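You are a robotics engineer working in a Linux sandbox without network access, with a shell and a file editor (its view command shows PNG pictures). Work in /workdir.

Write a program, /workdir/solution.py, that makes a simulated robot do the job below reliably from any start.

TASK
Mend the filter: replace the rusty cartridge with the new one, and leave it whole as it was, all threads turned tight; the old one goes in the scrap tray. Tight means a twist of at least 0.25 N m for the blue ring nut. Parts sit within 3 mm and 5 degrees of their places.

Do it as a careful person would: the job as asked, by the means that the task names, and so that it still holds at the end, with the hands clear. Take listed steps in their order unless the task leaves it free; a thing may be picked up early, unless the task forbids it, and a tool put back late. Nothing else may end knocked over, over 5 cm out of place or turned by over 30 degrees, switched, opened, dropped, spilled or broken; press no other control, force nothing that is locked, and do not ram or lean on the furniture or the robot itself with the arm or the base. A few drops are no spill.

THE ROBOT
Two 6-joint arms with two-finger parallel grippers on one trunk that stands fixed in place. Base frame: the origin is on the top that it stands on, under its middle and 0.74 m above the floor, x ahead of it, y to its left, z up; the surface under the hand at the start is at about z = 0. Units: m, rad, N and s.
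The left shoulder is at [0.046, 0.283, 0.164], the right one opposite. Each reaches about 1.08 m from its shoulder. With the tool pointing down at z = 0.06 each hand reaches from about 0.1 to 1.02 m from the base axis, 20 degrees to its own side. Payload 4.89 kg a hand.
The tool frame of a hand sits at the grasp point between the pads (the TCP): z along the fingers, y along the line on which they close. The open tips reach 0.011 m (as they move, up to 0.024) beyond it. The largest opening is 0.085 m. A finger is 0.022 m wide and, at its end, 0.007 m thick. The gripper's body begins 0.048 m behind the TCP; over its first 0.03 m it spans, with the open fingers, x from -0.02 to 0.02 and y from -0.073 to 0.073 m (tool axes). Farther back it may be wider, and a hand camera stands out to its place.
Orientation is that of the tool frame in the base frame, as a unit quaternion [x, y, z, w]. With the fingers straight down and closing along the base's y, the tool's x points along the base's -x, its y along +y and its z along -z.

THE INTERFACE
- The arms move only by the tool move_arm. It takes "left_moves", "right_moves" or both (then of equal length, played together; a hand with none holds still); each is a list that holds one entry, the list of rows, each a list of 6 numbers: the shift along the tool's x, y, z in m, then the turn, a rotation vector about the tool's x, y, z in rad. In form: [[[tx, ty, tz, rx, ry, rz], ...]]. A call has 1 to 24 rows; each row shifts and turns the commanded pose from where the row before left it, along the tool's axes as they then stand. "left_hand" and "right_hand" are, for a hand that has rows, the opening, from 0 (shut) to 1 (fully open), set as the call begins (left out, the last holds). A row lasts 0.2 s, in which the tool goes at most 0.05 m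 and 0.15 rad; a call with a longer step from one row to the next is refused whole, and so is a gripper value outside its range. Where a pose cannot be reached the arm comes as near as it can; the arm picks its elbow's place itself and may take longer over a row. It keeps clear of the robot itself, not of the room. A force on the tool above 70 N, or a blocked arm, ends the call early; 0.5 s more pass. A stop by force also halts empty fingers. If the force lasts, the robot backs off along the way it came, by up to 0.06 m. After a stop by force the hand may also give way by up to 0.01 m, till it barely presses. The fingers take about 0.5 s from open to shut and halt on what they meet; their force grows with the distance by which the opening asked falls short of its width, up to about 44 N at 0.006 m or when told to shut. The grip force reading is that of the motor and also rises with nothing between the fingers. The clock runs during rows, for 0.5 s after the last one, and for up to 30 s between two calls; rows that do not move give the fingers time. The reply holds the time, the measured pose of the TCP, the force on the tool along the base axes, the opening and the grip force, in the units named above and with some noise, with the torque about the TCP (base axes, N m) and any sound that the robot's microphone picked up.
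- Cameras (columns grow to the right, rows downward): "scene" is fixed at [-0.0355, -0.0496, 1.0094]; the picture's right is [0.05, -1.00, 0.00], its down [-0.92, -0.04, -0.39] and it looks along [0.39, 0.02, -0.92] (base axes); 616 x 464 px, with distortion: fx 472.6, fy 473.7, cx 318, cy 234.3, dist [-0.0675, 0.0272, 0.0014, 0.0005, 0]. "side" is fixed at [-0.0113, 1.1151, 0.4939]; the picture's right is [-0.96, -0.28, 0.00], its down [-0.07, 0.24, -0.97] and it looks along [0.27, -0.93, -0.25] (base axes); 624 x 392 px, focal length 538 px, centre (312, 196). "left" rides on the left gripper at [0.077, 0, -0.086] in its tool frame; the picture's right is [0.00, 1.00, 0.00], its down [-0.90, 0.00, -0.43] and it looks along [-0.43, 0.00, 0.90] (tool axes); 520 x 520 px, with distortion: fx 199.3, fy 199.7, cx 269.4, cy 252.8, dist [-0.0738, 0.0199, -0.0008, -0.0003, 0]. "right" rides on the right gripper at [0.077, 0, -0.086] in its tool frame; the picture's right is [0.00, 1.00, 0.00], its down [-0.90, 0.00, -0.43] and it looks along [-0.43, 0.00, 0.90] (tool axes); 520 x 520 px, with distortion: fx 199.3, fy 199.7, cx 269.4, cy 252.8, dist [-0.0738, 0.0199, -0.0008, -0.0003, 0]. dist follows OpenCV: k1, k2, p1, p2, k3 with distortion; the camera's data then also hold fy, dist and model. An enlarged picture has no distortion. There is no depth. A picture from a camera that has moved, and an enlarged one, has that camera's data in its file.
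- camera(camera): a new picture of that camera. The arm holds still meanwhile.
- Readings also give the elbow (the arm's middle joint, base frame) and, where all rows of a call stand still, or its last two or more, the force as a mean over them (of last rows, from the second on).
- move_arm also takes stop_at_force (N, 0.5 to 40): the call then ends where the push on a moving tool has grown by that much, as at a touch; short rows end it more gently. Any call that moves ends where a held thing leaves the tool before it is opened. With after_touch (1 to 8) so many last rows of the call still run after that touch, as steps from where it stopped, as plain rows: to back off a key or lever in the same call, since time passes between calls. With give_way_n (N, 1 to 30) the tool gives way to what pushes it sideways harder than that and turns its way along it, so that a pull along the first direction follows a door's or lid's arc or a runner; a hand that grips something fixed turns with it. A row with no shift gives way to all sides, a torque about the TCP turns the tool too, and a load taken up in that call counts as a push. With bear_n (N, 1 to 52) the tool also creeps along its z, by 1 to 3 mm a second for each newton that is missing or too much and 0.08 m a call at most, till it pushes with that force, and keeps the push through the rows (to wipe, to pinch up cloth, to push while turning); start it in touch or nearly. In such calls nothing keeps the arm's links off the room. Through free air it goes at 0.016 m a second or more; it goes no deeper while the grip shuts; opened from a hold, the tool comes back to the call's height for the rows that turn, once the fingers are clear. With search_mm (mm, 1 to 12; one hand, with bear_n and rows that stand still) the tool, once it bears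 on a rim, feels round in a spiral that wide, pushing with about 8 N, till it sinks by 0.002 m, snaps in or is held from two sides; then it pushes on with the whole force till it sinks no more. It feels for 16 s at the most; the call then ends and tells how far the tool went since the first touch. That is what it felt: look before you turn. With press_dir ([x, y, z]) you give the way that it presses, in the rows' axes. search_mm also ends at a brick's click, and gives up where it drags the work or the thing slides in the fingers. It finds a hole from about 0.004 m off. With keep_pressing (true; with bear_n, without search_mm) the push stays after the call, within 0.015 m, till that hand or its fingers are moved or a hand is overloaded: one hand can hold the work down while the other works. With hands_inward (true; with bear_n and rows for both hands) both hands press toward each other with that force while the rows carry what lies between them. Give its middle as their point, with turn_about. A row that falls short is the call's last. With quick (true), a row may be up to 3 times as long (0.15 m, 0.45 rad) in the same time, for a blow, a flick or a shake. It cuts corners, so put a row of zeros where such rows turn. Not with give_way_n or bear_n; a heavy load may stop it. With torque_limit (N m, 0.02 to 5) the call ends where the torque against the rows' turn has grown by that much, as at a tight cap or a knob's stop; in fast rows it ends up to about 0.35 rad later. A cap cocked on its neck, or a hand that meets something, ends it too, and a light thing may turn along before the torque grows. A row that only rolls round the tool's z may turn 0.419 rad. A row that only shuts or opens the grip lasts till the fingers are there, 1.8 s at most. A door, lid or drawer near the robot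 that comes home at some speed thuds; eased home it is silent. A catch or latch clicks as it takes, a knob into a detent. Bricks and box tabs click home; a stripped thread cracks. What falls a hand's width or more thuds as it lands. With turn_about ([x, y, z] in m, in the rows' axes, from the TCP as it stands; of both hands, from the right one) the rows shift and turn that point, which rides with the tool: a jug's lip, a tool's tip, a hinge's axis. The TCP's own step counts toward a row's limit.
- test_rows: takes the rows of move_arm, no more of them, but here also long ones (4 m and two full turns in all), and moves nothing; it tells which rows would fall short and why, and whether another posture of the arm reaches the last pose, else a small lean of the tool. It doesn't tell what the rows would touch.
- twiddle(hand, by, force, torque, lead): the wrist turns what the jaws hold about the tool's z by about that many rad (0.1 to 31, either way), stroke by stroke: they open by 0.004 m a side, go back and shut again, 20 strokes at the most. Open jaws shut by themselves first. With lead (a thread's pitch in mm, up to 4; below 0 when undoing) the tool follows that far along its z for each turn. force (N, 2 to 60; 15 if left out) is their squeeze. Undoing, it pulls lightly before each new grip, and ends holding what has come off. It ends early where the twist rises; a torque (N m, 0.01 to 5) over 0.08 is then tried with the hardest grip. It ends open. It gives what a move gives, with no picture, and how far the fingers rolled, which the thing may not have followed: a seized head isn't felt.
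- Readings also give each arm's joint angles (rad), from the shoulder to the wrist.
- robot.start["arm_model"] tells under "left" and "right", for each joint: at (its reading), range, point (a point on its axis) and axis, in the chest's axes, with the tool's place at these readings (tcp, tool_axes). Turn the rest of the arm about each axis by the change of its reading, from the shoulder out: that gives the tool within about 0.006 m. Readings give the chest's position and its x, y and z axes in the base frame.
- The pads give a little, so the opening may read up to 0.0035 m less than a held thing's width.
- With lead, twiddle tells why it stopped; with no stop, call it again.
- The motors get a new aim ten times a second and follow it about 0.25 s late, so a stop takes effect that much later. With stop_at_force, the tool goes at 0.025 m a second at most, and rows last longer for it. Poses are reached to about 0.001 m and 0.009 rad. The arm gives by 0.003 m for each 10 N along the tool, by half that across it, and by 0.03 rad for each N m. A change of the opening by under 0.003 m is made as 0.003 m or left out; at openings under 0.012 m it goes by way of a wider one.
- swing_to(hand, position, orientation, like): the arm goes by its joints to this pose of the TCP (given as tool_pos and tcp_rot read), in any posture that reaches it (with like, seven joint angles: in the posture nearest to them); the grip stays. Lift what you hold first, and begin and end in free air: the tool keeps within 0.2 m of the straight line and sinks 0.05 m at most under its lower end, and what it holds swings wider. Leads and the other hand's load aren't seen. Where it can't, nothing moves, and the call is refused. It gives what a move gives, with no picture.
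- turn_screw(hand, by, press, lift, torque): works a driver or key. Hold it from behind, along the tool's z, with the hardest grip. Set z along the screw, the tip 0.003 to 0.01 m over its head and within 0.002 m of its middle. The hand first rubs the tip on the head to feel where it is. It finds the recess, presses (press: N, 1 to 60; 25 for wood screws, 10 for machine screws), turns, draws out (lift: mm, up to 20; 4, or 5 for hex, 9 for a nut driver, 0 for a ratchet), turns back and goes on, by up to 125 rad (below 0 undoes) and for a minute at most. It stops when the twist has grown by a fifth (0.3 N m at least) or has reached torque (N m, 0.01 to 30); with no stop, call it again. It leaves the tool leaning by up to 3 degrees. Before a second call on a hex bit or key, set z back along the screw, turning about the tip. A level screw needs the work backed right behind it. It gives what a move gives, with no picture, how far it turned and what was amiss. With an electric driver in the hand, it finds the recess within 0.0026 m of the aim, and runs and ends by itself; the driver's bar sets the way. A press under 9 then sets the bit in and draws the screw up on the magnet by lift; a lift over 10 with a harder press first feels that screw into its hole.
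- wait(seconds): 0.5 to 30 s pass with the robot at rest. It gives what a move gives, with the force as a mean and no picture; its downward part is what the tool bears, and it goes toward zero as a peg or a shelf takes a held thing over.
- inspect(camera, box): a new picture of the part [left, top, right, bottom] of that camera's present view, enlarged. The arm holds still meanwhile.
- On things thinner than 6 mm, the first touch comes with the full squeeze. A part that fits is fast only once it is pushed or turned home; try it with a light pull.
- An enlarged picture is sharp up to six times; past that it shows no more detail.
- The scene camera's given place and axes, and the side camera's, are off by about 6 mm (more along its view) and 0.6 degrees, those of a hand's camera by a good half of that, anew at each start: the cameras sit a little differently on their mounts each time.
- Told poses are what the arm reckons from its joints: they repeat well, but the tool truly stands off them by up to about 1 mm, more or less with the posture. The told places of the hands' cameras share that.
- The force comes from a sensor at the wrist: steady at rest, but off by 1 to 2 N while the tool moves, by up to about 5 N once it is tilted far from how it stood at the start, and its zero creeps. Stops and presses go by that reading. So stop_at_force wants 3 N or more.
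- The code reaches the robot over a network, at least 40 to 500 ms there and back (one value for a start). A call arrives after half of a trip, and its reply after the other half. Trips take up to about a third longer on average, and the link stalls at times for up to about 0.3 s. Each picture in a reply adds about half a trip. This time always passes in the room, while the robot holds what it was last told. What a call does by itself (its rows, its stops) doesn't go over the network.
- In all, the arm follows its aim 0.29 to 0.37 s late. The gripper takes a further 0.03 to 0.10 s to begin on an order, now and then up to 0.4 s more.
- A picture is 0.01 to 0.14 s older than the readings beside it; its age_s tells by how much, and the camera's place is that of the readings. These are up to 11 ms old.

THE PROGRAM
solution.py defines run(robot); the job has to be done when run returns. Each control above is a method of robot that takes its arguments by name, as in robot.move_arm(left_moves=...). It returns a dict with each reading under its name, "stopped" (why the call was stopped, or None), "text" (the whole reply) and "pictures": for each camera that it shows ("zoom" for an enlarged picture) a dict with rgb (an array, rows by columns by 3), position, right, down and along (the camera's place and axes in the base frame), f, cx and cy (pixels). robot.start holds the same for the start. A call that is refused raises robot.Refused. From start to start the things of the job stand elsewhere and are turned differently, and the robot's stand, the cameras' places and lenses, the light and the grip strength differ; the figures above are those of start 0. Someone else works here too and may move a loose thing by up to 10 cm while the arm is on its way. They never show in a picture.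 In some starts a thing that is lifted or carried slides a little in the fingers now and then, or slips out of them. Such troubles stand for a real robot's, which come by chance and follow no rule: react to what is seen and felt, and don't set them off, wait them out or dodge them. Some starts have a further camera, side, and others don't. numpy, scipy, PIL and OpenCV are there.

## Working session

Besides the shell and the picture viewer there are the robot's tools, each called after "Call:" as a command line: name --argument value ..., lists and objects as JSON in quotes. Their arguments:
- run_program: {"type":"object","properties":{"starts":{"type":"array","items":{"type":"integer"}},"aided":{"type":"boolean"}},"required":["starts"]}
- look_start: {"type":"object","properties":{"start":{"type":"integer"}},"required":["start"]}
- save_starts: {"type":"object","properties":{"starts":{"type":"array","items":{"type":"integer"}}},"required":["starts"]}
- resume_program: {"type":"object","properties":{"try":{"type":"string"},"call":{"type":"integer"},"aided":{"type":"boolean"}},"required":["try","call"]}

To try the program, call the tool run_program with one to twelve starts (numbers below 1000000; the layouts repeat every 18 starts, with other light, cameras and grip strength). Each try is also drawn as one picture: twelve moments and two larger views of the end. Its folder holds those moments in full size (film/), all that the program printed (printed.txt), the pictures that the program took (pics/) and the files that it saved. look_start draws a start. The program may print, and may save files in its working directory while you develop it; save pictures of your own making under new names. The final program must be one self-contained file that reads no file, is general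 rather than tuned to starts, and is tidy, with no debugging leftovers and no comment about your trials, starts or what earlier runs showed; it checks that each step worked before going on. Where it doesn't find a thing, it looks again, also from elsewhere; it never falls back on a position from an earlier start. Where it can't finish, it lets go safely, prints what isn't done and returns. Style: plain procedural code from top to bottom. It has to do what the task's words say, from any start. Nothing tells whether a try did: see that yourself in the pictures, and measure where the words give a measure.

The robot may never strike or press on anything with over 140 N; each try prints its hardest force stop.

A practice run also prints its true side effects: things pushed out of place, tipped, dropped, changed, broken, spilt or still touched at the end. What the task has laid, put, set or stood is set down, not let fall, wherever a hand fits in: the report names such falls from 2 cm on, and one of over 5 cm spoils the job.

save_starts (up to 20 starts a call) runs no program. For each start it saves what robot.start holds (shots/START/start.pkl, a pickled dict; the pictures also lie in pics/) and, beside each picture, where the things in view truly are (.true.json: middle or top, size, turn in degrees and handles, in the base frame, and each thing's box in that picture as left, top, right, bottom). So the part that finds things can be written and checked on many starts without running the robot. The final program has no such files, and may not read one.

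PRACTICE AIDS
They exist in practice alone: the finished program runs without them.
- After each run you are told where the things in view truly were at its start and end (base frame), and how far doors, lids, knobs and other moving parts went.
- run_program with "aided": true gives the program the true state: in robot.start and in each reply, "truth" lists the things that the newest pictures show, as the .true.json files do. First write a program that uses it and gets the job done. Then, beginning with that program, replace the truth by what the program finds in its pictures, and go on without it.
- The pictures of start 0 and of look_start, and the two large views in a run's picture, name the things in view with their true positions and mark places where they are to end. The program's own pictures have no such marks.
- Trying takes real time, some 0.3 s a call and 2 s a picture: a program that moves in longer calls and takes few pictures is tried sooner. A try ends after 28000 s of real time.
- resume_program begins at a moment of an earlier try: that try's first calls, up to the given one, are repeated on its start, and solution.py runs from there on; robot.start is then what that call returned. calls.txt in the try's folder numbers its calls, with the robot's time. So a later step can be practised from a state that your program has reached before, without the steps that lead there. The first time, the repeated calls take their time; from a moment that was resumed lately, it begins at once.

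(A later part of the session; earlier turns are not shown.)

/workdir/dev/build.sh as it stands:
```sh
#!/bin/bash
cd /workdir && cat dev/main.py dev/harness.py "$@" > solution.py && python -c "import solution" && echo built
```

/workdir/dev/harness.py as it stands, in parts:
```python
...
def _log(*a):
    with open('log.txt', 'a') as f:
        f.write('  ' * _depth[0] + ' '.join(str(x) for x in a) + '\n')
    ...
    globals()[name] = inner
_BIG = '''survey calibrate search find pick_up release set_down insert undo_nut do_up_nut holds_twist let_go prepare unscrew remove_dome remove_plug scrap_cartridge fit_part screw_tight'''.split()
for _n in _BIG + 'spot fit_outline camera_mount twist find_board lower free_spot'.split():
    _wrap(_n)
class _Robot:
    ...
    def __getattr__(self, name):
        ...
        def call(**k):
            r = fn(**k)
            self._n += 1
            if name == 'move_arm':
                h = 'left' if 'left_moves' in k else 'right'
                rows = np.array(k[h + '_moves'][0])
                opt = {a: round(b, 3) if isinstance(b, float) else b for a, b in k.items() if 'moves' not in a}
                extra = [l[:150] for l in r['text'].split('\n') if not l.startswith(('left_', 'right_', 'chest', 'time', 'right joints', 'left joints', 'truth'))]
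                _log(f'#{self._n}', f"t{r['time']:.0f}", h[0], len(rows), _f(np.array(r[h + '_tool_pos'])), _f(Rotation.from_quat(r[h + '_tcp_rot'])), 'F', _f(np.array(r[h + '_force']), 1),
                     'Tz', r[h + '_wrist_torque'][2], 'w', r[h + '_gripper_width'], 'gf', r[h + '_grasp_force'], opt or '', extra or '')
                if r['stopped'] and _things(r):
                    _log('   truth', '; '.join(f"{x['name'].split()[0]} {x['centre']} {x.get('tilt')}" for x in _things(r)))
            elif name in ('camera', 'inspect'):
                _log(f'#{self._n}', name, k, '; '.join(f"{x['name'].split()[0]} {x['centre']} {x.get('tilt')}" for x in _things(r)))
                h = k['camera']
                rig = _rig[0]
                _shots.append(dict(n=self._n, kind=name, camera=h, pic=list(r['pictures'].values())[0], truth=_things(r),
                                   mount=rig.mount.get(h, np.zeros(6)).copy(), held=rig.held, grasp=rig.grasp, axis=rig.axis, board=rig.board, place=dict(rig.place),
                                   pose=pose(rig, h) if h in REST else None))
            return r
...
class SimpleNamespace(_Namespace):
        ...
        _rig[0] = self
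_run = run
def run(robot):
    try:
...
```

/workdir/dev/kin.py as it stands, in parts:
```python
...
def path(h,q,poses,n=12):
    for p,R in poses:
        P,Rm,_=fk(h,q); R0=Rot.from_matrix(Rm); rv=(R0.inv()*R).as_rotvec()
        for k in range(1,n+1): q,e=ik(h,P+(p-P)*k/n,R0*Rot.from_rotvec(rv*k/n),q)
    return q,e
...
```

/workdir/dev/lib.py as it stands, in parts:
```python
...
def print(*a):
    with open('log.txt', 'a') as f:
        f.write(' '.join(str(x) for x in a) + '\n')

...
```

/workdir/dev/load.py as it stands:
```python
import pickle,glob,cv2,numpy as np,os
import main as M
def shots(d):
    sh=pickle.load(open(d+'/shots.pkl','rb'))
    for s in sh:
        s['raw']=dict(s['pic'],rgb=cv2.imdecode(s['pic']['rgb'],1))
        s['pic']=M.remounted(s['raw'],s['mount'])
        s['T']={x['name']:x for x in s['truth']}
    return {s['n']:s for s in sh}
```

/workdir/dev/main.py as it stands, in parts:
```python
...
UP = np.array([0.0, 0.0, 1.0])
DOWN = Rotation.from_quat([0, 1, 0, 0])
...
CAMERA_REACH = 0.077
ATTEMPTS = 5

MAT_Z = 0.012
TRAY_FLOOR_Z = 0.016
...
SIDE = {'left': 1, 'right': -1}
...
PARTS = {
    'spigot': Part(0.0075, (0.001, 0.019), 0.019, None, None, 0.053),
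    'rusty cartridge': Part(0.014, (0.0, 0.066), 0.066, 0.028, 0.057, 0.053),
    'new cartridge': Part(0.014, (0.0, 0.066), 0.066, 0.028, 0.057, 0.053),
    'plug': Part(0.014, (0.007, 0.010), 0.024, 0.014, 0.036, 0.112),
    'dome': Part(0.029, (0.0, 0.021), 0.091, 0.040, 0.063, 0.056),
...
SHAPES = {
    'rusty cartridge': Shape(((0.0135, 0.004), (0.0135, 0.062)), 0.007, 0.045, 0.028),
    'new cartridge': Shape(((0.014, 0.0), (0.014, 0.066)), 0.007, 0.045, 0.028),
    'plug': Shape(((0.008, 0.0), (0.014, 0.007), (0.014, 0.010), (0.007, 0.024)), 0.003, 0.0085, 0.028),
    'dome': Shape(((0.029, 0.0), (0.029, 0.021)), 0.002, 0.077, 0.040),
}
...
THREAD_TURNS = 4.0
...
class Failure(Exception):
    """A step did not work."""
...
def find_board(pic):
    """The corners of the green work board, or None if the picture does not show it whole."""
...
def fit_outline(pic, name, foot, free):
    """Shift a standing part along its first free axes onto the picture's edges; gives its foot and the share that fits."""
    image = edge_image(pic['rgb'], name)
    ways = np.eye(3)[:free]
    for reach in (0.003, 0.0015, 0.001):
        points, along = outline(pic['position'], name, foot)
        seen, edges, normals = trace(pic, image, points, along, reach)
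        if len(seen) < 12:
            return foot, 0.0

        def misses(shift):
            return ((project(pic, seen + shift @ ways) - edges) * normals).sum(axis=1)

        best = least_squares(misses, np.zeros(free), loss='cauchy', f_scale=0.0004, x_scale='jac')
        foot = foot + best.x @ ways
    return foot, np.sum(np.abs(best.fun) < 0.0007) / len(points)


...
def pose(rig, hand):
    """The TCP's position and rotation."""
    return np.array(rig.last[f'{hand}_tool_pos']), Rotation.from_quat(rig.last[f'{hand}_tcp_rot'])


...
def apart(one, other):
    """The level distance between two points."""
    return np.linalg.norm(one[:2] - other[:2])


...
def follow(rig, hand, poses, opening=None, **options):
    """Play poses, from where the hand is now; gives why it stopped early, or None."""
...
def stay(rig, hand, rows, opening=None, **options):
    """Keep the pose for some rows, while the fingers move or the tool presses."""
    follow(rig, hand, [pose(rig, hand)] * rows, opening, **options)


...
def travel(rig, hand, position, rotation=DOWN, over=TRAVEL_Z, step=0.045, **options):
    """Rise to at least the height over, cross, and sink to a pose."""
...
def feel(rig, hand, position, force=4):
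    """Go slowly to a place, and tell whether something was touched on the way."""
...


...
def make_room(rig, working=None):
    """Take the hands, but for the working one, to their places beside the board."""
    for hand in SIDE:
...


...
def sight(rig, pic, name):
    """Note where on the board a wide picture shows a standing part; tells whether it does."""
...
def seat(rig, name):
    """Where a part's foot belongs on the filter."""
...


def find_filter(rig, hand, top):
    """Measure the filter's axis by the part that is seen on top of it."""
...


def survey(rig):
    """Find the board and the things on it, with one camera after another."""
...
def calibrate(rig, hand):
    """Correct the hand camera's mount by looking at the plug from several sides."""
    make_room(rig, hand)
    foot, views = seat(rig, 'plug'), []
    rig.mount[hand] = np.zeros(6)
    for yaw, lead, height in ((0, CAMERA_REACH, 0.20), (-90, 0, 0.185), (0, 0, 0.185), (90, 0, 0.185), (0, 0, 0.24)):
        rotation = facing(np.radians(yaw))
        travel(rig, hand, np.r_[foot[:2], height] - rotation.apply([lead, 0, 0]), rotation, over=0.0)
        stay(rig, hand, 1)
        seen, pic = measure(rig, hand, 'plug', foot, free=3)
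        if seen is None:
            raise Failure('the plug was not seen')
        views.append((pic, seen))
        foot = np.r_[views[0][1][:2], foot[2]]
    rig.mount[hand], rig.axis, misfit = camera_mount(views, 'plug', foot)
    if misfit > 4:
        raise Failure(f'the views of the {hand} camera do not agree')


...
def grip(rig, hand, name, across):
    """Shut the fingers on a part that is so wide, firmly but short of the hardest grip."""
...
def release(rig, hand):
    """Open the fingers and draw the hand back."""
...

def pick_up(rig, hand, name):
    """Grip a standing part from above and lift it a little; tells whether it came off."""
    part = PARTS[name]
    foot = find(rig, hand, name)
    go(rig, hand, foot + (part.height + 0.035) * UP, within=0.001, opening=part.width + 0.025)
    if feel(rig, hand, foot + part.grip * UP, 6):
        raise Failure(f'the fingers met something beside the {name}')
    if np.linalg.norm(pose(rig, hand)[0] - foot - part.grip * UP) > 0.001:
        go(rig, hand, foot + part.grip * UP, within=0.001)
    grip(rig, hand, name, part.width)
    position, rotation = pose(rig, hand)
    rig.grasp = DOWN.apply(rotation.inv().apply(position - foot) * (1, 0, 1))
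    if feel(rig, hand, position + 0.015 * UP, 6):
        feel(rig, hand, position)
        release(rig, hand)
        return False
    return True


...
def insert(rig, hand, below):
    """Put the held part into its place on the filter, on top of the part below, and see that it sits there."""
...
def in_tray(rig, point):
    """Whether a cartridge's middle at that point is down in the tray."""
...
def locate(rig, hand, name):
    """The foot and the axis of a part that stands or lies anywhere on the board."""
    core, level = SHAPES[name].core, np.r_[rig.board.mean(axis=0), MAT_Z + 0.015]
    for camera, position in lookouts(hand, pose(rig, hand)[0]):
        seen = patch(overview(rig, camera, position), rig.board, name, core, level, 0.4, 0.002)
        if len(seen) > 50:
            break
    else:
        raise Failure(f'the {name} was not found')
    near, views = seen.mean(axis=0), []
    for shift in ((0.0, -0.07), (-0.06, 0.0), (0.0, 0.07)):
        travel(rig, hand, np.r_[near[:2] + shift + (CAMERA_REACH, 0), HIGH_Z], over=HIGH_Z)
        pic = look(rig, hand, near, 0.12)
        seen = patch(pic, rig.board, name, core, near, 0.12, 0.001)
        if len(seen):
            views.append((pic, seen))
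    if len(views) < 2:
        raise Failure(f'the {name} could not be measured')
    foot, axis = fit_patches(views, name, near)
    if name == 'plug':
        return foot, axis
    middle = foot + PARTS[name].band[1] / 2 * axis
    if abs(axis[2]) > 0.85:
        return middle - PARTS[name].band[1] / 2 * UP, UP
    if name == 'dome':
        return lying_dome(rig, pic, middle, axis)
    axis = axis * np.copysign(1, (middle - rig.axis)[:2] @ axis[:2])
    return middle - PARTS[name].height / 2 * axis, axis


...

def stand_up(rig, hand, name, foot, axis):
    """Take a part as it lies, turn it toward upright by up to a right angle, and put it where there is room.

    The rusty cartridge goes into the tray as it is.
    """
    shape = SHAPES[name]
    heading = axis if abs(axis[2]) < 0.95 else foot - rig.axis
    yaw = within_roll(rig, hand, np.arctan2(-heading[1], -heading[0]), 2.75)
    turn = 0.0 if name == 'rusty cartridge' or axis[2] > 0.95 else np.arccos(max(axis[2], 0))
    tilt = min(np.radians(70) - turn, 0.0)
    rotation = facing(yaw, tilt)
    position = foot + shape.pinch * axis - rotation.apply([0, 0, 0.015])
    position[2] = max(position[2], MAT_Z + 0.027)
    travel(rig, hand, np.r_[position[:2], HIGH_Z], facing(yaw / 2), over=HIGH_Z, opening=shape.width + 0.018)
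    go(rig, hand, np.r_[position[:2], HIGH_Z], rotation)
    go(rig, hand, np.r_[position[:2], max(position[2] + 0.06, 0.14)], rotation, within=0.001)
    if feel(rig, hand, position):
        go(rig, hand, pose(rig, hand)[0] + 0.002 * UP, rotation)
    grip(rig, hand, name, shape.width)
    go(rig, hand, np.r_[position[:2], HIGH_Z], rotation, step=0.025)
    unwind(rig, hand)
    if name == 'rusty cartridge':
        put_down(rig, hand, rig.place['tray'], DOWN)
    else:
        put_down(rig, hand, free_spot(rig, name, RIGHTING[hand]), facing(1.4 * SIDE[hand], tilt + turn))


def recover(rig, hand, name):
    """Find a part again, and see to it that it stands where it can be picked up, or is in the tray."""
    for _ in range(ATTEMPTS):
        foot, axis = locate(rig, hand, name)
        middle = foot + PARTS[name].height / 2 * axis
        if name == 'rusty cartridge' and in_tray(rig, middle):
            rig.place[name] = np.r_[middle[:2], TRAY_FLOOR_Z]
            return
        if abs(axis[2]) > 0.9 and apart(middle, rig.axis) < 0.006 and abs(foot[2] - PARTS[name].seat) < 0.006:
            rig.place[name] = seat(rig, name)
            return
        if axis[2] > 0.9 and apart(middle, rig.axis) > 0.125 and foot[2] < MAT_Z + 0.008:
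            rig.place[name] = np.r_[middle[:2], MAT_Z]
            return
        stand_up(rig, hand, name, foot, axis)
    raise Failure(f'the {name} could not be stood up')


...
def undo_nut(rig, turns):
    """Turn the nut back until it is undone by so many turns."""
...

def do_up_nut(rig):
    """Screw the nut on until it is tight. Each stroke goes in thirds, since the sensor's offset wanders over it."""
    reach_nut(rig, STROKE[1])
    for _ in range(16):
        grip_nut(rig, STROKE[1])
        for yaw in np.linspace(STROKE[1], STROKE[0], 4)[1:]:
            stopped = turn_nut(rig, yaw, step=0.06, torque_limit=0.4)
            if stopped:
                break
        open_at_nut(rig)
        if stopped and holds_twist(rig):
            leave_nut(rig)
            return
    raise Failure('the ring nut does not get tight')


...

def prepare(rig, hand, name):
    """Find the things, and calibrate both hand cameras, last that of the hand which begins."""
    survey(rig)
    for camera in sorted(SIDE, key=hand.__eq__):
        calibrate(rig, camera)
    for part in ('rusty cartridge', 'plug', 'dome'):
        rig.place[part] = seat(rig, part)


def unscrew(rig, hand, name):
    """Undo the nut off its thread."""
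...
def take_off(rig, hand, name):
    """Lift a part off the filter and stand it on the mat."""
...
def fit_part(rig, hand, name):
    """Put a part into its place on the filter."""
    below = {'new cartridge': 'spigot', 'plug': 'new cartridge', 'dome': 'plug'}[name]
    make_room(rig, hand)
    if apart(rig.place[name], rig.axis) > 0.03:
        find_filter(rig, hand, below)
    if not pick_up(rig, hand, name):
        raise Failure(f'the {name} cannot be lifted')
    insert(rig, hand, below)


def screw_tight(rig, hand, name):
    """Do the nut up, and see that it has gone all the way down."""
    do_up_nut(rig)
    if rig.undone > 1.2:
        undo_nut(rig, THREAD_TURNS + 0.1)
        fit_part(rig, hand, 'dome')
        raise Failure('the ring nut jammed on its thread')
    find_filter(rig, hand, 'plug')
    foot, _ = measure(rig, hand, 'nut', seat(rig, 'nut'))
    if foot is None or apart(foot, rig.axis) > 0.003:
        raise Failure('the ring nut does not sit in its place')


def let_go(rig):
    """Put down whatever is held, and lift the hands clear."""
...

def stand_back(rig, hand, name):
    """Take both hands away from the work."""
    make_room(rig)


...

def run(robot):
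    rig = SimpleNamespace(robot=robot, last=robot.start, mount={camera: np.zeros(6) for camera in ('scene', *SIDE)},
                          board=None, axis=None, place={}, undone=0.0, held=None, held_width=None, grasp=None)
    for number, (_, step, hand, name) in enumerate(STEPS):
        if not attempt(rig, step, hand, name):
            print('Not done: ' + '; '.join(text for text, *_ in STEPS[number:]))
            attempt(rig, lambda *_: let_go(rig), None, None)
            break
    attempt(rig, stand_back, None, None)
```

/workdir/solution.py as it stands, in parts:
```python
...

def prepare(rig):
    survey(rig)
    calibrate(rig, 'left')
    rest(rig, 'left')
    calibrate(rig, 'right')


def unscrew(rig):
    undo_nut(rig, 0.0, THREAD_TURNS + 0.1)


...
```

```bash
cd /workdir/dev; python - <<'E'
s=open('main.py').read()
def rep(a,b):
    global s
    assert s.count(a)==1,a
    s=s.replace(a,b)
rep('''    """Shift a standing part along its first free axes onto the picture's edges; gives its foot and the share that fits."""''',
'''    """Shift a standing part onto the picture's edges; gives its foot and the share of its outline that fits.

    free is 2 for a shift along x and y, and 3 for one along z as well.
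    """''')
rep('''    foot, views = seat(rig, 'plug'), []
    rig.mount[hand] = np.zeros(6)
''','''    rig.mount[hand] = np.zeros(6)
    find_filter(rig, hand, 'plug')
    foot, views = seat(rig, 'plug'), []
''')
rep('''def pick_up(rig, hand, name):''','''def lift(rig, hand):
    """Lift the gripped part a little; tells whether it came, and lets go of it if not."""
    position = pose(rig, hand)[0]
    stuck = feel(rig, hand, position + 0.015 * UP, 6)
    if stuck:
        feel(rig, hand, position)
        release(rig, hand)
    return not stuck


def pick_up(rig, hand, name):''')
rep('''    if feel(rig, hand, position + 0.015 * UP, 6):
        feel(rig, hand, position)
        release(rig, hand)
        return False
    return True
''','''    return lift(rig, hand)
''')
rep('''    grip(rig, hand, name, shape.width)
''','''    grip(rig, hand, name, shape.width)
    if not lift(rig, hand):
        raise Failure(f'the {name} is stuck')
''')
rep("abs(axis[2]) < 0.95","abs(axis[2]) < UPRIGHT")
rep("axis[2] > 0.95","axis[2] > UPRIGHT")
rep("abs(axis[2]) > 0.85","abs(axis[2]) > UPRIGHT")
rep("ATTEMPTS = 5\n","ATTEMPTS = 5\nUPRIGHT = np.cos(np.radians(25))\n")
rep(s[s.index("        middle = foot + PARTS[name].height / 2 * axis\n        if name == 'rusty"):s.index("        stand_up(rig, hand, name, foot, axis)\n    raise")],
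'''        middle = foot + PARTS[name].height / 2 * axis
        level = foot[2] + SHAPES[name].pinch * (axis[2] - 1)
        if name == 'rusty cartridge' and in_tray(rig, middle):
            rig.place[name] = np.r_[middle[:2], TRAY_FLOOR_Z]
            return
        if abs(axis[2]) > UPRIGHT and apart(middle, rig.axis) < 0.006 and level < PARTS[name].seat + 0.005:
            rig.place[name] = seat(rig, name)
            return
        if axis[2] > UPRIGHT and apart(middle, rig.axis) > 0.125 and level < MAT_Z + 0.008:
            rig.place[name] = np.r_[middle[:2], MAT_Z]
            return
''')
rep('''def prepare(rig, hand, name):
    """Find the things, and calibrate both hand cameras, last that of the hand which begins."""
    survey(rig)
    for camera in sorted(SIDE, key=hand.__eq__):
        calibrate(rig, camera)
    for part in ('rusty cartridge', 'plug', 'dome'):
        rig.place[part] = seat(rig, part)


def unscrew(rig, hand, name):''','''def prepare(rig):
    """Find the things and calibrate the hands' cameras."""
    survey(rig)
    for hand in SIDE:
        calibrate(rig, hand)
    for name in ('rusty cartridge', 'plug', 'dome'):
        rig.place[name] = seat(rig, name)


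def unscrew(rig):''')
rep('''    do_up_nut(rig)
    if rig.undone > 1.2:
        undo_nut(rig, THREAD_TURNS + 0.1)
        fit_part(rig, hand, 'dome')
        raise''','''    if apart(rig.place[name], rig.axis) > 0.03:
        fit_part(rig, hand, name)
    do_up_nut(rig)
    if rig.undone > 1.2:
        unscrew(rig)
        take_off(rig, hand, name)
        raise''')
rep('''"""Do the nut up, and see that it has gone all the way down."""''','''"""Do up the nut on a part and see that it has gone all the way down; if it jams, take the part off again."""''')
rep(s[s.index("def stand_back"):],'''def stand_back(rig):
    """Take both hands, empty, away from the work."""
    let_go(rig)
    make_room(rig)


def attempt(rig, step, *hand_and_part):
    """Do a step; after a failure, let go, find its part again and start over. Tells whether it got done."""
    for number in range(ATTEMPTS):
        try:
            if number > 0:
                let_go(rig)
                if hand_and_part:
                    recover(rig, *hand_and_part)
            step(rig, *hand_and_part)
            return True
        except (Failure, rig.robot.Refused) as error:
            print(f'Trouble: {error}')
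    return False


STEPS = (
    ('find the parts', prepare),
    ('undo the ring nut', unscrew),
    ('take off the dome', take_off, 'right', 'dome'),
    ('take off the plug', take_off, 'right', 'plug'),
    ('put the rusty cartridge in the tray', scrap, 'right', 'rusty cartridge'),
    ('fit the new cartridge', fit_part, 'left', 'new cartridge'),
    ('fit the plug', fit_part, 'right', 'plug'),
    ('fit the dome', fit_part, 'right', 'dome'),
    ('screw the ring nut tight', screw_tight, 'right', 'dome'),
)


def run(robot):
    """Do the steps in their order, and stop at the first that cannot be done."""
    rig = SimpleNamespace(robot=robot, last=robot.start, mount={camera: np.zeros(6) for camera in ('scene', *SIDE)},
                          board=None, axis=None, place={}, undone=0.0, held=None, held_width=None, grasp=None)
    for number, (_, *step) in enumerate(STEPS):
        if not attempt(rig, *step):
            print('Not done: ' + '; '.join(text for text, *_ in STEPS[number:]))
            break
    attempt(rig, stand_back)
''')
open('main.py','w').write(s)
h=open('harness.py').read()
h=h.replace("prepare unscrew remove_dome remove_plug scrap_cartridge fit_part screw_tight","prepare unscrew take_off scrap fit_part screw_tight recover locate stand_up put_down")
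h=h.replace("'spot fit_outline camera_mount twist find_board lower free_spot'","'spot fit_outline camera_mount twist free_spot fit_patches short_of'")
h=h.replace("'right joints', 'left joints', 'truth'","'right joints', 'left joints', 'truth', 'head pan'")
h=h.replace("def run(robot):\n","for _i, _s in enumerate(STEPS):\n    STEPS = STEPS[:_i] + ((_s[0], globals()[_s[1].__name__], *_s[2:]),) + STEPS[_i + 1:]\ndef run(robot):\n") if False else h
h=h.replace("_run = run\n","STEPS = tuple((s[0], globals()[s[1].__name__], *s[2:]) for s in STEPS)\n_run = run\n")
open('harness.py','w').write(h)
E
cat > force.py <<'E'


# ---- dev: let parts go during some carries, to practise the recovery
_carry = carry
_done = set()
_rng = []
_P = {'dome': 0.4, 'plug': 0.5, 'rusty cartridge': 0.7, 'new cartridge': 0.8}
def carry(rig, hand, foot, clearance):
    if not _rng:
        _rng.append(np.random.default_rng(int(1e4 * rig.robot.start['left_tool_pos'][0])))
    rng = _rng[0]
    back = apart(foot, rig.axis) < 0.02
    key = (rig.held, back)
    if key not in _done:
        _done.add(key)
        if rng.random() < _P[rig.held]:
            here = pose(rig, hand)[0]
            z = {'dome': 0.224, 'plug': 0.18, 'rusty cartridge': 0.144, 'new cartridge': 0.154}[rig.held]
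            way = (foot - here) * (1, 1, 0)
            length = np.linalg.norm(way)
            far = rng.uniform(0.0, 0.11)
            at = here + way / length * (length - far if back else far)
            at[2] = z
            travel(rig, hand, at, over=z, step=0.025)
            _log('FORCED DROP', rig.held, back, round(far, 3))
            follow(rig, hand, [(at + way / length * 0.012 * k, DOWN) for k in (1, 2, 2)], rig.held_width + 0.008)
            stay(rig, hand, 3, rig.held_width - 0.006)
    _carry(rig, hand, foot, clearance)
E
cd ..; dev/build.sh dev/force.py; grep -h '= lower' runs/01[89]*/log.txt | awk '{print $NF}' | sort -n | sed -n '1,3p' | tr '\n' ' '
cat > dev/t_survey.py <<'E'
import sys; sys.path.insert(0,'/workdir/dev')
import load,glob,pickle,json,numpy as np,main as M
from types import SimpleNamespace
np.set_printoptions(precision=0,suppress=True)
sz=[]
for d in sorted(glob.glob('/workdir/runs/01[89]*')+glob.glob('/workdir/runs/020*')):
    s=[s for s in load.shots(d).values() if s['camera']=='scene'][0]
    b=M.find_board(s['pic']); sz.append(None if b is None else np.sort(np.linalg.norm(b[1:3]-b[:2],axis=1))*1e3)
print(*sz)
for i in range(18):
    st=pickle.load(open(f'/workdir/shots/{i}/start.pkl','rb')); T={t['name']:t for t in json.load(open(f'/workdir/shots/{i}/pics/000_scene.true.json'))['things'] if 'centre' in t}
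    out=[]
    for c in ('right','left'):
        pic=st['pictures'][c]; b=M.find_board(pic)
        if b is None: out.append('noboard'); continue
        rig=SimpleNamespace(board=b,place={'nut':.048*M.UP,'new cartridge':.012*M.UP,'tray':.012*M.UP})
        for n,t in (('nut','blue ring nut'),('new cartridge','new cartridge'),('tray','scrap tray')):
            ok=M.sight(rig,pic,n); out.append('%.0f'%(1e3*M.apart(rig.place[n],np.array(T[t]['centre']))) if ok and t in T else str(ok))
    print(i,*out,end=' | ')
E
python dev/t_survey.py
```

```text
built
-0.0023 -0.0022 -0.0021 [336. 692.] [316. 701.] [312. 688.] [312. 692.] [308. 684.] [317. 692.] [309. 688.] [313. 693.] [332. 687.] [308. 692.] [312. 692.] [312. 692.] [310. 693.] [314. 692.] [308. 688.] [314. 695.] [304. 688.] [345. 694.] [300. 672.] [320. 688.] [328. 680.] [312. 692.] [316. 696.] [360. 688.]
0 5 204 12 noboard | 1 6 229 5 noboard | 2 noboard 12 229 21 | 3 4 4 6 10 113 False | 4 noboard noboard | 5 8 244 5 noboard | 6 4 178 4 noboard | 7 noboard noboard | 8 noboard 12 8 21 | 9 2 280 4 4 236 18 | 10 9 221 1 noboard | 11 13 247 12 noboard | 12 noboard 4 5 False | 13 9 325 2 noboard | 14 10 243 2 10 165 False | 15 5 291 11 noboard | 16 8 6 1 noboard | 17 noboard noboard | 
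```

```bash
cd /workdir; for d in runs/01[89]*; do grep -h '= spot new cartridge' $d/log.txt | sed 's/.*-> (//; s/0.0120\]//; s/[][(),]//g' | head -4 | awk '{printf "%.3f,%.3f/%.2f  ", $1,$2,$3}'; echo; done
```

```text
0.252,0.204/0.72  0.242,0.194/0.72  0.244,0.198/0.74  0.298,0.004/0.05  
0.277,0.167/0.76  0.263,0.175/0.62  0.262,0.178/0.76  0.299,0.005/0.05  
0.254,0.232/0.74  0.248,0.224/0.78  0.246,0.224/0.76  0.248,-0.044/0.05  
0.252,0.224/0.79  0.248,0.212/0.78  0.247,0.212/0.76  0.297,0.005/0.05  
0.228,0.262/0.78  0.226,0.260/0.25  0.226,0.262/0.79  0.299,0.005/0.05  
0.232,0.211/0.76  0.242,0.203/0.70  0.241,0.206/0.82  0.249,0.056/0.05  
0.226,0.193/0.71  0.226,0.193/0.76  0.224,0.192/0.78  0.298,0.005/0.05  
0.238,0.165/0.86  0.236,0.161/0.70  0.235,0.161/0.81  0.248,0.005/0.05  
0.215,0.192/0.72  0.225,0.196/0.74  0.220,0.196/0.81  0.297,0.006/0.05  
0.248,0.190/0.70  0.244,0.184/0.70  0.244,0.184/0.72  0.298,-0.045/0.05  
0.188,0.194/0.64  0.184,0.200/0.82  0.181,0.201/0.82  0.248,0.056/0.05  
0.216,0.226/0.89  0.206,0.226/0.82  0.203,0.228/0.78  0.297,0.054/0.05  
0.213,0.186/0.77  0.211,0.172/0.76  0.209,0.172/0.75  0.248,-0.046/0.05  
0.279,0.161/0.85  0.269,0.159/0.72  0.268,0.158/0.79  0.298,0.003/0.05  
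0.174,0.206/0.78  0.176,0.188/0.83  0.178,0.190/0.76  0.249,0.055/0.05  
0.257,0.199/0.79  0.251,0.215/0.68  0.251,0.214/0.73  0.298,0.004/0.05  
0.214,0.218/0.71  0.216,0.220/0.76  0.217,0.221/0.73  0.298,0.004/0.05  
0.271,0.263/0.61  0.261,0.245/0.71  0.262,0.248/0.74  0.298,0.055/0.05  
```

Call:
run_program --starts '[36,37,38,39,40,41]' --aided true

```text
start 36: the program ran to its end; ended at 417 s after 233 calls; force stops 0; side effects: none; picture: runs/021_start36/film.png
truly, at the start (base frame, m): new cartridge middle [0.236, 0.162, 0.045], turned 150.0 degrees; red end plug middle [0.25, 0.005, 0.124], turned -90.0 degrees; clear filter dome middle [0.25, 0.005, 0.1], turned -90.0 degrees; blue ring nut middle [0.25, 0.005, 0.058], turned -90.0 degrees; rusty cartridge middle [0.25, 0.005, 0.086], turned -90.0 degrees; scrap tray top [0.255, -0.22, 0.016], turned -90.0 degrees; water filter leaflet middle [0.579, 0.039, 0.133], turned -90.0 degrees; scrap tray middle [0.255, -0.22, 0.027], turned -90.0 degrees
truly, at the end (base frame, m): new cartridge middle [0.236, 0.162, 0.045], turned 150.0 degrees; red end plug middle [0.39, 0.04, 0.024], turned -89.0 degrees; clear filter dome middle [0.381, -0.114, 0.058], turned -90.0 degrees; blue ring nut middle [0.381, -0.115, 0.023], turned -34.0 degrees; rusty cartridge middle [0.252, -0.083, 0.045], turned -89.0 degrees; scrap tray top [0.255, -0.22, 0.016], turned -90.0 degrees; scrap tray middle [0.255, -0.22, 0.027], turned -90.0 degrees
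Trouble: the rusty cartridge slipped out of the fingers
Trouble: the rusty cartridge was not gripped
Trouble: the rusty cartridge was not gripped
Trouble: the rusty cartridge was not gripped
Trouble: the rusty cartridge was not gripped
Not done: put the rusty cartridge in the tray; fit the new cartridge; fit the plug; fit the dome; screw the ring nut tight

start 37: the program ran to its end; ended at 419 s after 230 calls; force stops 0; side effects: inlet rusty was dropped, not set down; picture: runs/021_start37/film.png
truly, at the start (base frame, m): new cartridge middle [0.222, 0.195, 0.045], turned -8.0 degrees; red end plug middle [0.3, 0.005, 0.124], turned -90.0 degrees; clear filter dome middle [0.3, 0.005, 0.1], turned -90.0 degrees; blue ring nut middle [0.3, 0.005, 0.058], turned -90.0 degrees; rusty cartridge middle [0.3, 0.005, 0.086], turned -90.0 degrees; scrap tray top [0.305, -0.22, 0.016], turned -90.0 degrees; water filter leaflet middle [0.632, 0.016, 0.133], turned -90.0 degrees
truly, at the end (base frame, m): new cartridge middle [0.222, 0.195, 0.045], turned -8.0 degrees; red end plug middle [0.44, 0.04, 0.024], turned -89.0 degrees; clear filter dome middle [0.431, -0.114, 0.058], turned -89.0 degrees; blue ring nut middle [0.43, -0.115, 0.023], turned -30.0 degrees; rusty cartridge middle [0.301, -0.1, 0.026], turned -176.0 degrees; scrap tray top [0.305, -0.22, 0.016], turned -90.0 degrees; scrap tray middle [0.305, -0.22, 0.027], turned -90.0 degrees
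Trouble: the rusty cartridge slipped out of the fingers
Trouble: the rusty cartridge is not in the tray
Trouble: the rusty cartridge was not gripped
Trouble: the rusty cartridge was not gripped
Trouble: the rusty cartridge was not gripped
Not done: put the rusty cartridge in the tray; fit the new cartridge; fit the plug; fit the dome; screw the ring nut tight

start 38: the program ran to its end; ended at 546 s after 290 calls; force stops 0; side effects: inlet rusty on the floor; inlet rusty was dropped, not set down; picture: runs/021_start38/film.png
truly, at the start (base frame, m): new cartridge middle [0.246, 0.184, 0.045], turned -30.0 degrees; red end plug middle [0.3, -0.045, 0.124], turned -90.0 degrees; clear filter dome middle [0.3, -0.045, 0.1], turned -90.0 degrees; blue ring nut middle [0.3, -0.045, 0.058], turned -90.0 degrees; rusty cartridge middle [0.3, -0.045, 0.086], turned -90.0 degrees; scrap tray top [0.305, -0.27, 0.016], turned -90.0 degrees; water filter leaflet middle [0.622, -0.045, 0.133], turned -90.0 degrees; water filter work board middle [0.35, -0.045, 0.011], turned -90.0 degrees; brass filter head middle [0.3, -0.045, 0.042], turned -90.0 degrees
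truly, at the end (base frame, m): new cartridge middle [0.246, 0.184, 0.045], turned -30.0 degrees; red end plug middle [0.44, -0.009, 0.024], turned -2.0 degrees; clear filter dome middle [0.43, -0.165, 0.058], turned -89.0 degrees; blue ring nut middle [0.429, -0.165, 0.023], turned -25.0 degrees; rusty cartridge middle [-0.14, -0.159, -0.726], turned -93.0 degrees; scrap tray top [0.305, -0.27, 0.016], turned -90.0 degrees; scrap tray middle [0.305, -0.27, 0.027], turned -90.0 degrees
Trouble: the plug slipped out of the fingers
Trouble: the rusty cartridge slipped out of the fingers
Trouble: the rusty cartridge was not gripped
Trouble: the rusty cartridge was not gripped
Trouble: the rusty cartridge was not gripped
Trouble: the rusty cartridge was not gripped
Not done: put the rusty cartridge in the tray; fit the new cartridge; fit the plug; fit the dome; screw the ring nut tight

start 39: the program ran to its end; ended at 645 s after 336 calls; force stops 0; side effects: inlet rusty was dropped, not set down; picture: runs/021_start39/film.png
truly, at the start (base frame, m): new cartridge middle [0.183, 0.2, 0.045], turned -50.0 degrees; red end plug middle [0.25, 0.055, 0.124], turned -90.0 degrees; clear filter dome middle [0.25, 0.055, 0.1], turned -90.0 degrees; blue ring nut middle [0.25, 0.055, 0.058], turned -90.0 degrees; rusty cartridge middle [0.25, 0.055, 0.086], turned -90.0 degrees; scrap tray top [0.255, -0.17, 0.016], turned -90.0 degrees; water filter leaflet middle [0.571, -0.027, 0.133], turned -90.0 degrees; boot dryer key middle [0.586, 0.79, 0.19], slid to -0.0 (shut 0.0, open 0.004); scrap tray middle [0.255, -0.17, 0.027], turned -90.0 degrees; water filter work board middle [0.3, 0.055, 0.011], turned -90.0 degrees
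truly, at the end (base frame, m): new cartridge middle [0.183, 0.2, 0.045], turned -50.0 degrees; red end plug middle [0.39, 0.089, 0.024], turned -1.0 degrees; clear filter dome middle [0.38, -0.066, 0.058], turned -89.0 degrees; blue ring nut middle [0.38, -0.066, 0.023], turned -30.0 degrees; rusty cartridge middle [0.342, -0.04, 0.026], turned -53.0 degrees; scrap tray top [0.255, -0.17, 0.016], turned -90.0 degrees; scrap tray middle [0.255, -0.17, 0.027], turned -90.0 degrees
truly, parts that move: boot dryer key slides from 0 (shut) to 4 (open) mm: -0 at the start, -0 to -0 on the way, -0 at the end
Trouble: the plug slipped out of the fingers
Trouble: the plug was not gripped
Trouble: the plug was not gripped
Trouble: the rusty cartridge slipped out of the fingers
Trouble: the rusty cartridge was not gripped
Trouble: the rusty cartridge was not gripped
Trouble: the rusty cartridge was not gripped
Trouble: the rusty cartridge was not gripped
Not done: put the rusty cartridge in the tray; fit the new cartridge; fit the plug; fit the dome; screw the ring nut tight

start 40: the program ran to its end; ended at 540 s after 311 calls; force stops 0; side effects: none; picture: runs/021_start40/film.png
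truly, at the start (base frame, m): new cartridge middle [0.205, 0.228, 0.045], turned 136.0 degrees; red end plug middle [0.3, 0.055, 0.124], turned -90.0 degrees; clear filter dome middle [0.3, 0.055, 0.1], turned -90.0 degrees; blue ring nut middle [0.3, 0.055, 0.058], turned -90.0 degrees; rusty cartridge middle [0.3, 0.055, 0.086], turned -90.0 degrees; scrap tray top [0.305, -0.17, 0.016], turned -90.0 degrees; water filter leaflet middle [0.626, 0.056, 0.133], turned -91.0 degrees; scrap tray middle [0.305, -0.17, 0.027], turned -90.0 degrees; water filter work board middle [0.35, 0.055, 0.011], turned -90.0 degrees; brass filter head middle [0.3, 0.055, 0.042], turned -90.0 degrees
truly, at the end (base frame, m): new cartridge middle [0.205, 0.228, 0.045], turned 136.0 degrees; red end plug middle [0.441, 0.09, 0.024], turned -90.0 degrees; clear filter dome middle [0.43, -0.064, 0.058], turned 43.0 degrees; blue ring nut middle [0.431, -0.064, 0.023], turned 111.0 degrees; rusty cartridge middle [0.35, -0.05, 0.026], turned 84.0 degrees; scrap tray top [0.303, -0.178, 0.016], turned -92.0 degrees; scrap tray middle [0.303, -0.178, 0.027], turned -92.0 degrees
Trouble: the dome slipped out of the fingers
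Trouble: the dome slipped out of the fingers
Trouble: the rusty cartridge slipped out of the fingers
Trouble: the rusty cartridge was not gripped
Trouble: the rusty cartridge was not gripped
Trouble: the rusty cartridge was not gripped
Trouble: the rusty cartridge was not gripped
Not done: put the rusty cartridge in the tray; fit the new cartridge; fit the plug; fit the dome; screw the ring nut tight

start 41: the program ran to its end; ended at 431 s after 258 calls; force stops 0; side effects: none; picture: runs/021_start41/film.png
truly, at the start (base frame, m): new cartridge middle [0.21, 0.172, 0.045], turned 16.0 degrees; red end plug middle [0.25, -0.045, 0.124], turned -90.0 degrees; clear filter dome middle [0.25, -0.045, 0.1], turned -90.0 degrees; blue ring nut middle [0.25, -0.045, 0.058], turned -90.0 degrees; rusty cartridge middle [0.25, -0.045, 0.086], turned -90.0 degrees; scrap tray top [0.255, -0.27, 0.016], turned -90.0 degrees; water filter leaflet middle [0.572, -0.045, 0.133], turned -90.0 degrees; scrap tray middle [0.255, -0.27, 0.027], turned -90.0 degrees; brass filter head middle [0.25, -0.045, 0.042], turned -90.0 degrees; water filter work board middle [0.3, -0.045, 0.011], turned -90.0 degrees
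truly, at the end (base frame, m): new cartridge middle [0.23, 0.059, 0.045], turned 14.0 degrees; red end plug middle [0.39, -0.01, 0.024], turned -89.0 degrees; clear filter dome middle [0.381, -0.164, 0.058], turned -88.0 degrees; blue ring nut middle [0.38, -0.164, 0.023], turned -33.0 degrees; rusty cartridge middle [0.263, -0.27, 0.049], turned -88.0 degrees; scrap tray top [0.255, -0.27, 0.016], turned -90.0 degrees; scrap tray middle [0.255, -0.27, 0.027], turned -90.0 degrees
Trouble: the new cartridge slipped out of the fingers
Trouble: the new cartridge could not be measured
Trouble: the new cartridge was not gripped
Trouble: the new cartridge could not be measured
Trouble: the new cartridge was not gripped
Not done: fit the new cartridge; fit the plug; fit the dome; screw the ring nut tight
```

```bash
cd /workdir; cat > dev/rec.sh <<'E'
#!/bin/bash
# rec.sh RUN : the recovery parts of a log, in short
for d in /workdir/runs/$1*; do echo "== $d"; grep -E 'FORCED|= fit_patches|= locate|!! (stand_up|locate|put_down|insert|set_down|pick_up|find|search)|> put_down' $d/log.txt | sed 's/^ *//' | cut -c1-${2:-170}; done
E
chmod +x dev/rec.sh; dev/rec.sh 021 | grep -v '= locate' | sed 's/= fit_patches (, , )//' | head -90
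```

```text
== /workdir/runs/021_start36
FORCED DROP rusty cartridge False 0.087
= fit_patches ((, ), (, ), (, )) rusty cartridge [0.2788 -0.1783 0.0270] -> ([0.2915 -0.2020 0.1058], [-0.9668 -0.0447 0.2516])
!! stand_up Failure('the rusty cartridge was not gripped')
= fit_patches ((, ), (, ), (, )) rusty cartridge [0.2591 -0.2175 0.0270] -> ([0.2208 -0.2186 0.1215], [0.9819 0.0686 -0.1767])
!! stand_up Failure('the rusty cartridge was not gripped')
= fit_patches ((, ), (, ), (, )) rusty cartridge [0.2536 -0.2179 0.0270] -> ([0.2194 -0.2188 0.1215], [0.9842 0.0695 -0.1631])
!! stand_up Failure('the rusty cartridge was not gripped')
= fit_patches ((, ), (, ), (, )) rusty cartridge [0.2533 -0.2179 0.0270] -> ([0.2838 -0.2175 0.1103], [-0.9843 -0.0010 0.1762])
!! stand_up Failure('the rusty cartridge was not gripped')
== /workdir/runs/021_start37
FORCED DROP rusty cartridge False 0.054
= fit_patches ((, ), (, ), (, )) rusty cartridge [0.3001 -0.1011 0.0270] -> ([0.2856 -0.1705 0.0251], [0.9963 -0.0857 0.0000])
= fit_patches ((, ), (, ), (, )) rusty cartridge [0.3052 -0.2185 0.0270] -> ([0.2712 -0.2193 0.1238], [0.9835 0.0685 -0.1674])
!! stand_up Failure('the rusty cartridge was not gripped')
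= fit_patches ((, ), (, ), (, )) rusty cartridge [0.3103 -0.2184 0.0270] -> ([0.3373 -0.2179 0.1107], [-0.9800 -0.0043 0.1991])
!! stand_up Failure('the rusty cartridge was not gripped')
= fit_patches ((, ), (, ), (, )) rusty cartridge [0.3083 -0.2177 0.0270] -> ([0.2722 -0.2190 0.1232], [0.9814 0.0603 -0.1825])
!! stand_up Failure('the rusty cartridge was not gripped')
== /workdir/runs/021_start38
FORCED DROP plug False 0.074
!! set_down Failure('the plug slipped out of the fingers')
= fit_patches ((, ), (, ), (, )) plug [0.3716 -0.0282 0.0270] -> ([0.3710 -0.0266 0.0118], [0.2387 -0.1276 0.9627])
> put_down right [0.4546 -0.3301 0.0120] R[0.0 0.0 -80.2]
= fit_patches ((, ), (, ), (, )) plug [0.4528 -0.3313 0.0270] -> ([0.4518 -0.3294 0.0128], [0.2415 -0.1299 0.9617])
FORCED DROP rusty cartridge False 0.042
= fit_patches ((, ), (, ), (, )) rusty cartridge [0.3360 -0.3084 0.0270] -> ([0.3441 -0.2843 0.1069], [-0.9641 0.0362 0.2630])
!! stand_up Failure('the rusty cartridge was not gripped')
= fit_patches ((, ), (, ), (, )) rusty cartridge [0.3053 -0.2691 0.0270] -> ([0.3201 -0.2943 0.0880], [-0.2032 0.9444 0.2585])
!! stand_up Failure('the rusty cartridge was not gripped')
= fit_patches ((, ), (, ), (, )) rusty cartridge [0.3058 -0.2693 0.0270] -> ([0.3198 -0.2954 0.0855], [-0.1585 0.9530 0.2584])
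!! stand_up Failure('the rusty cartridge was not gripped')
= fit_patches ((, ), (, ), (, )) rusty cartridge [0.3054 -0.2704 0.0270] -> ([0.3353 -0.2695 0.1109], [-0.9819 0.0004 0.1894])
!! stand_up Failure('the rusty cartridge was not gripped')
== /workdir/runs/021_start39
FORCED DROP plug False 0.063
!! set_down Failure('the plug slipped out of the fingers')
= fit_patches ((, ), (, ), (, )) plug [0.3080 0.0700 0.0270] -> ([0.3069 0.0694 0.0128], [0.2368 0.1276 0.9631])
!! stand_up Failure('the plug was not gripped')
= fit_patches ((, ), (, ), (, )) plug [0.3078 0.0710 0.0270] -> ([0.3074 0.0700 0.0136], [0.2382 0.1488 0.9598])
!! stand_up Failure('the plug was not gripped')
= fit_patches ((, ), (, ), (, )) plug [0.3084 0.0698 0.0270] -> ([0.3078 0.0690 0.0127], [0.2427 0.1327 0.9610])
> put_down right [0.3996 -0.2350 0.0120] R[0.0 0.0 -80.2]
= fit_patches ((, ), (, ), (, )) plug [0.3975 -0.2348 0.0270] -> ([0.3965 -0.2348 0.0130], [0.2487 0.1244 0.9606])
FORCED DROP rusty cartridge False 0.041
= fit_patches ((, ), (, ), (, )) rusty cartridge [0.3420 -0.0386 0.0270] -> ([0.3160 -0.0601 0.0248], [0.7894 0.6138 0.0000])
!! stand_up Failure('the rusty cartridge was not gripped')
= fit_patches ((, ), (, ), (, )) rusty cartridge [0.2802 -0.1285 0.0270] -> ([0.2312 -0.1407 0.0915], [0.8685 -0.3096 0.3872])
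!! stand_up Failure('the rusty cartridge was not gripped')
= fit_patches ((, ), (, ), (, )) rusty cartridge [0.2536 -0.1696 0.0270] -> ([0.2197 -0.1692 0.1204], [0.9810 -0.0092 -0.1938])
!! stand_up Failure('the rusty cartridge was not gripped')
= fit_patches ((, ), (, ), (, )) rusty cartridge [0.2535 -0.1705 0.0270] -> ([0.2199 -0.1702 0.1212], [0.9808 0.0756 -0.1797])
!! stand_up Failure('the rusty cartridge was not gripped')
== /workdir/runs/021_start40
FORCED DROP dome False 0.089
!! set_down Failure('the dome slipped out of the fingers')
= fit_patches ((, ), (, ), (, )) dome [0.4186 -0.0464 0.0270] -> ([0.4058 -0.0354 0.0407], [0.7488 -0.6623 -0.0248])
!! stand_up Failure('the dome slipped out of the fingers')
= fit_patches ((, ), (, ), (, )) dome [0.4390 -0.0639 0.0270] -> ([0.4266 -0.0527 0.0470], [0.6734 -0.6015 -0.4299])
> put_down right [0.4455 -0.0944 0.0120] R[0.0 70.0 -80.2]
= fit_patches ((, ), (, ), (, )) dome [0.4393 -0.1033 0.0270] -> ([0.4461 -0.0924 0.0293], [-0.0000 0.0000 -1.0000])
FORCED DROP rusty cartridge False 0.016
= fit_patches ((, ), (, ), (, )) rusty cartridge [0.3526 -0.0502 0.0270] -> ([0.2871 -0.1145 0.0237], [0.9801 -0.1986 -0.0000])
!! stand_up Failure('the rusty cartridge was not gripped')
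= fit_patches ((, ), (, ), (, )) rusty cartridge [0.3044 -0.1748 0.0270] -> ([0.3336 -0.1809 0.1101], [-0.9763 0.1141 0.1839])
!! stand_up Failure('the rusty cartridge was not gripped')
= fit_patches ((, ), (, ), (, )) rusty cartridge [0.3034 -0.1768 0.0270] -> ([0.3331 -0.1814 0.1103], [-0.9763 0.1160 0.1829])
!! stand_up Failure('the rusty cartridge was not gripped')
= fit_patches ((, ), (, ), (, )) rusty cartridge [0.3030 -0.1767 0.0270] -> ([0.3331 -0.1763 0.1270], [-0.9676 -0.0189 -0.2518])
!! stand_up Failure('the rusty cartridge was not gripped')
== /workdir/runs/021_start41
FORCED DROP new cartridge True 0.106
!! insert Failure('the new cartridge slipped out of the fingers')
!! locate Failure('the new cartridge could not be measured')
= fit_patches ((, ), (, ), (, )) new cartridge [0.2740 -0.0193 0.0270] -> ([0.2282 0.0517 0.0302], [0.1178 -0.3203 0.9400])
!! stand_up Failure('the new cartridge was not gripped')
!! locate Failure('the new cartridge could not be measured')
= fit_patches ((, ), (, )) new cartridge [0.2744 -0.0687 0.0270] -> ([0.2102 -0.0304 -0.0957], [-0.1360 -0.1271 -0.9825])
!! stand_up Failure('the new cartridge was not gripped')
```

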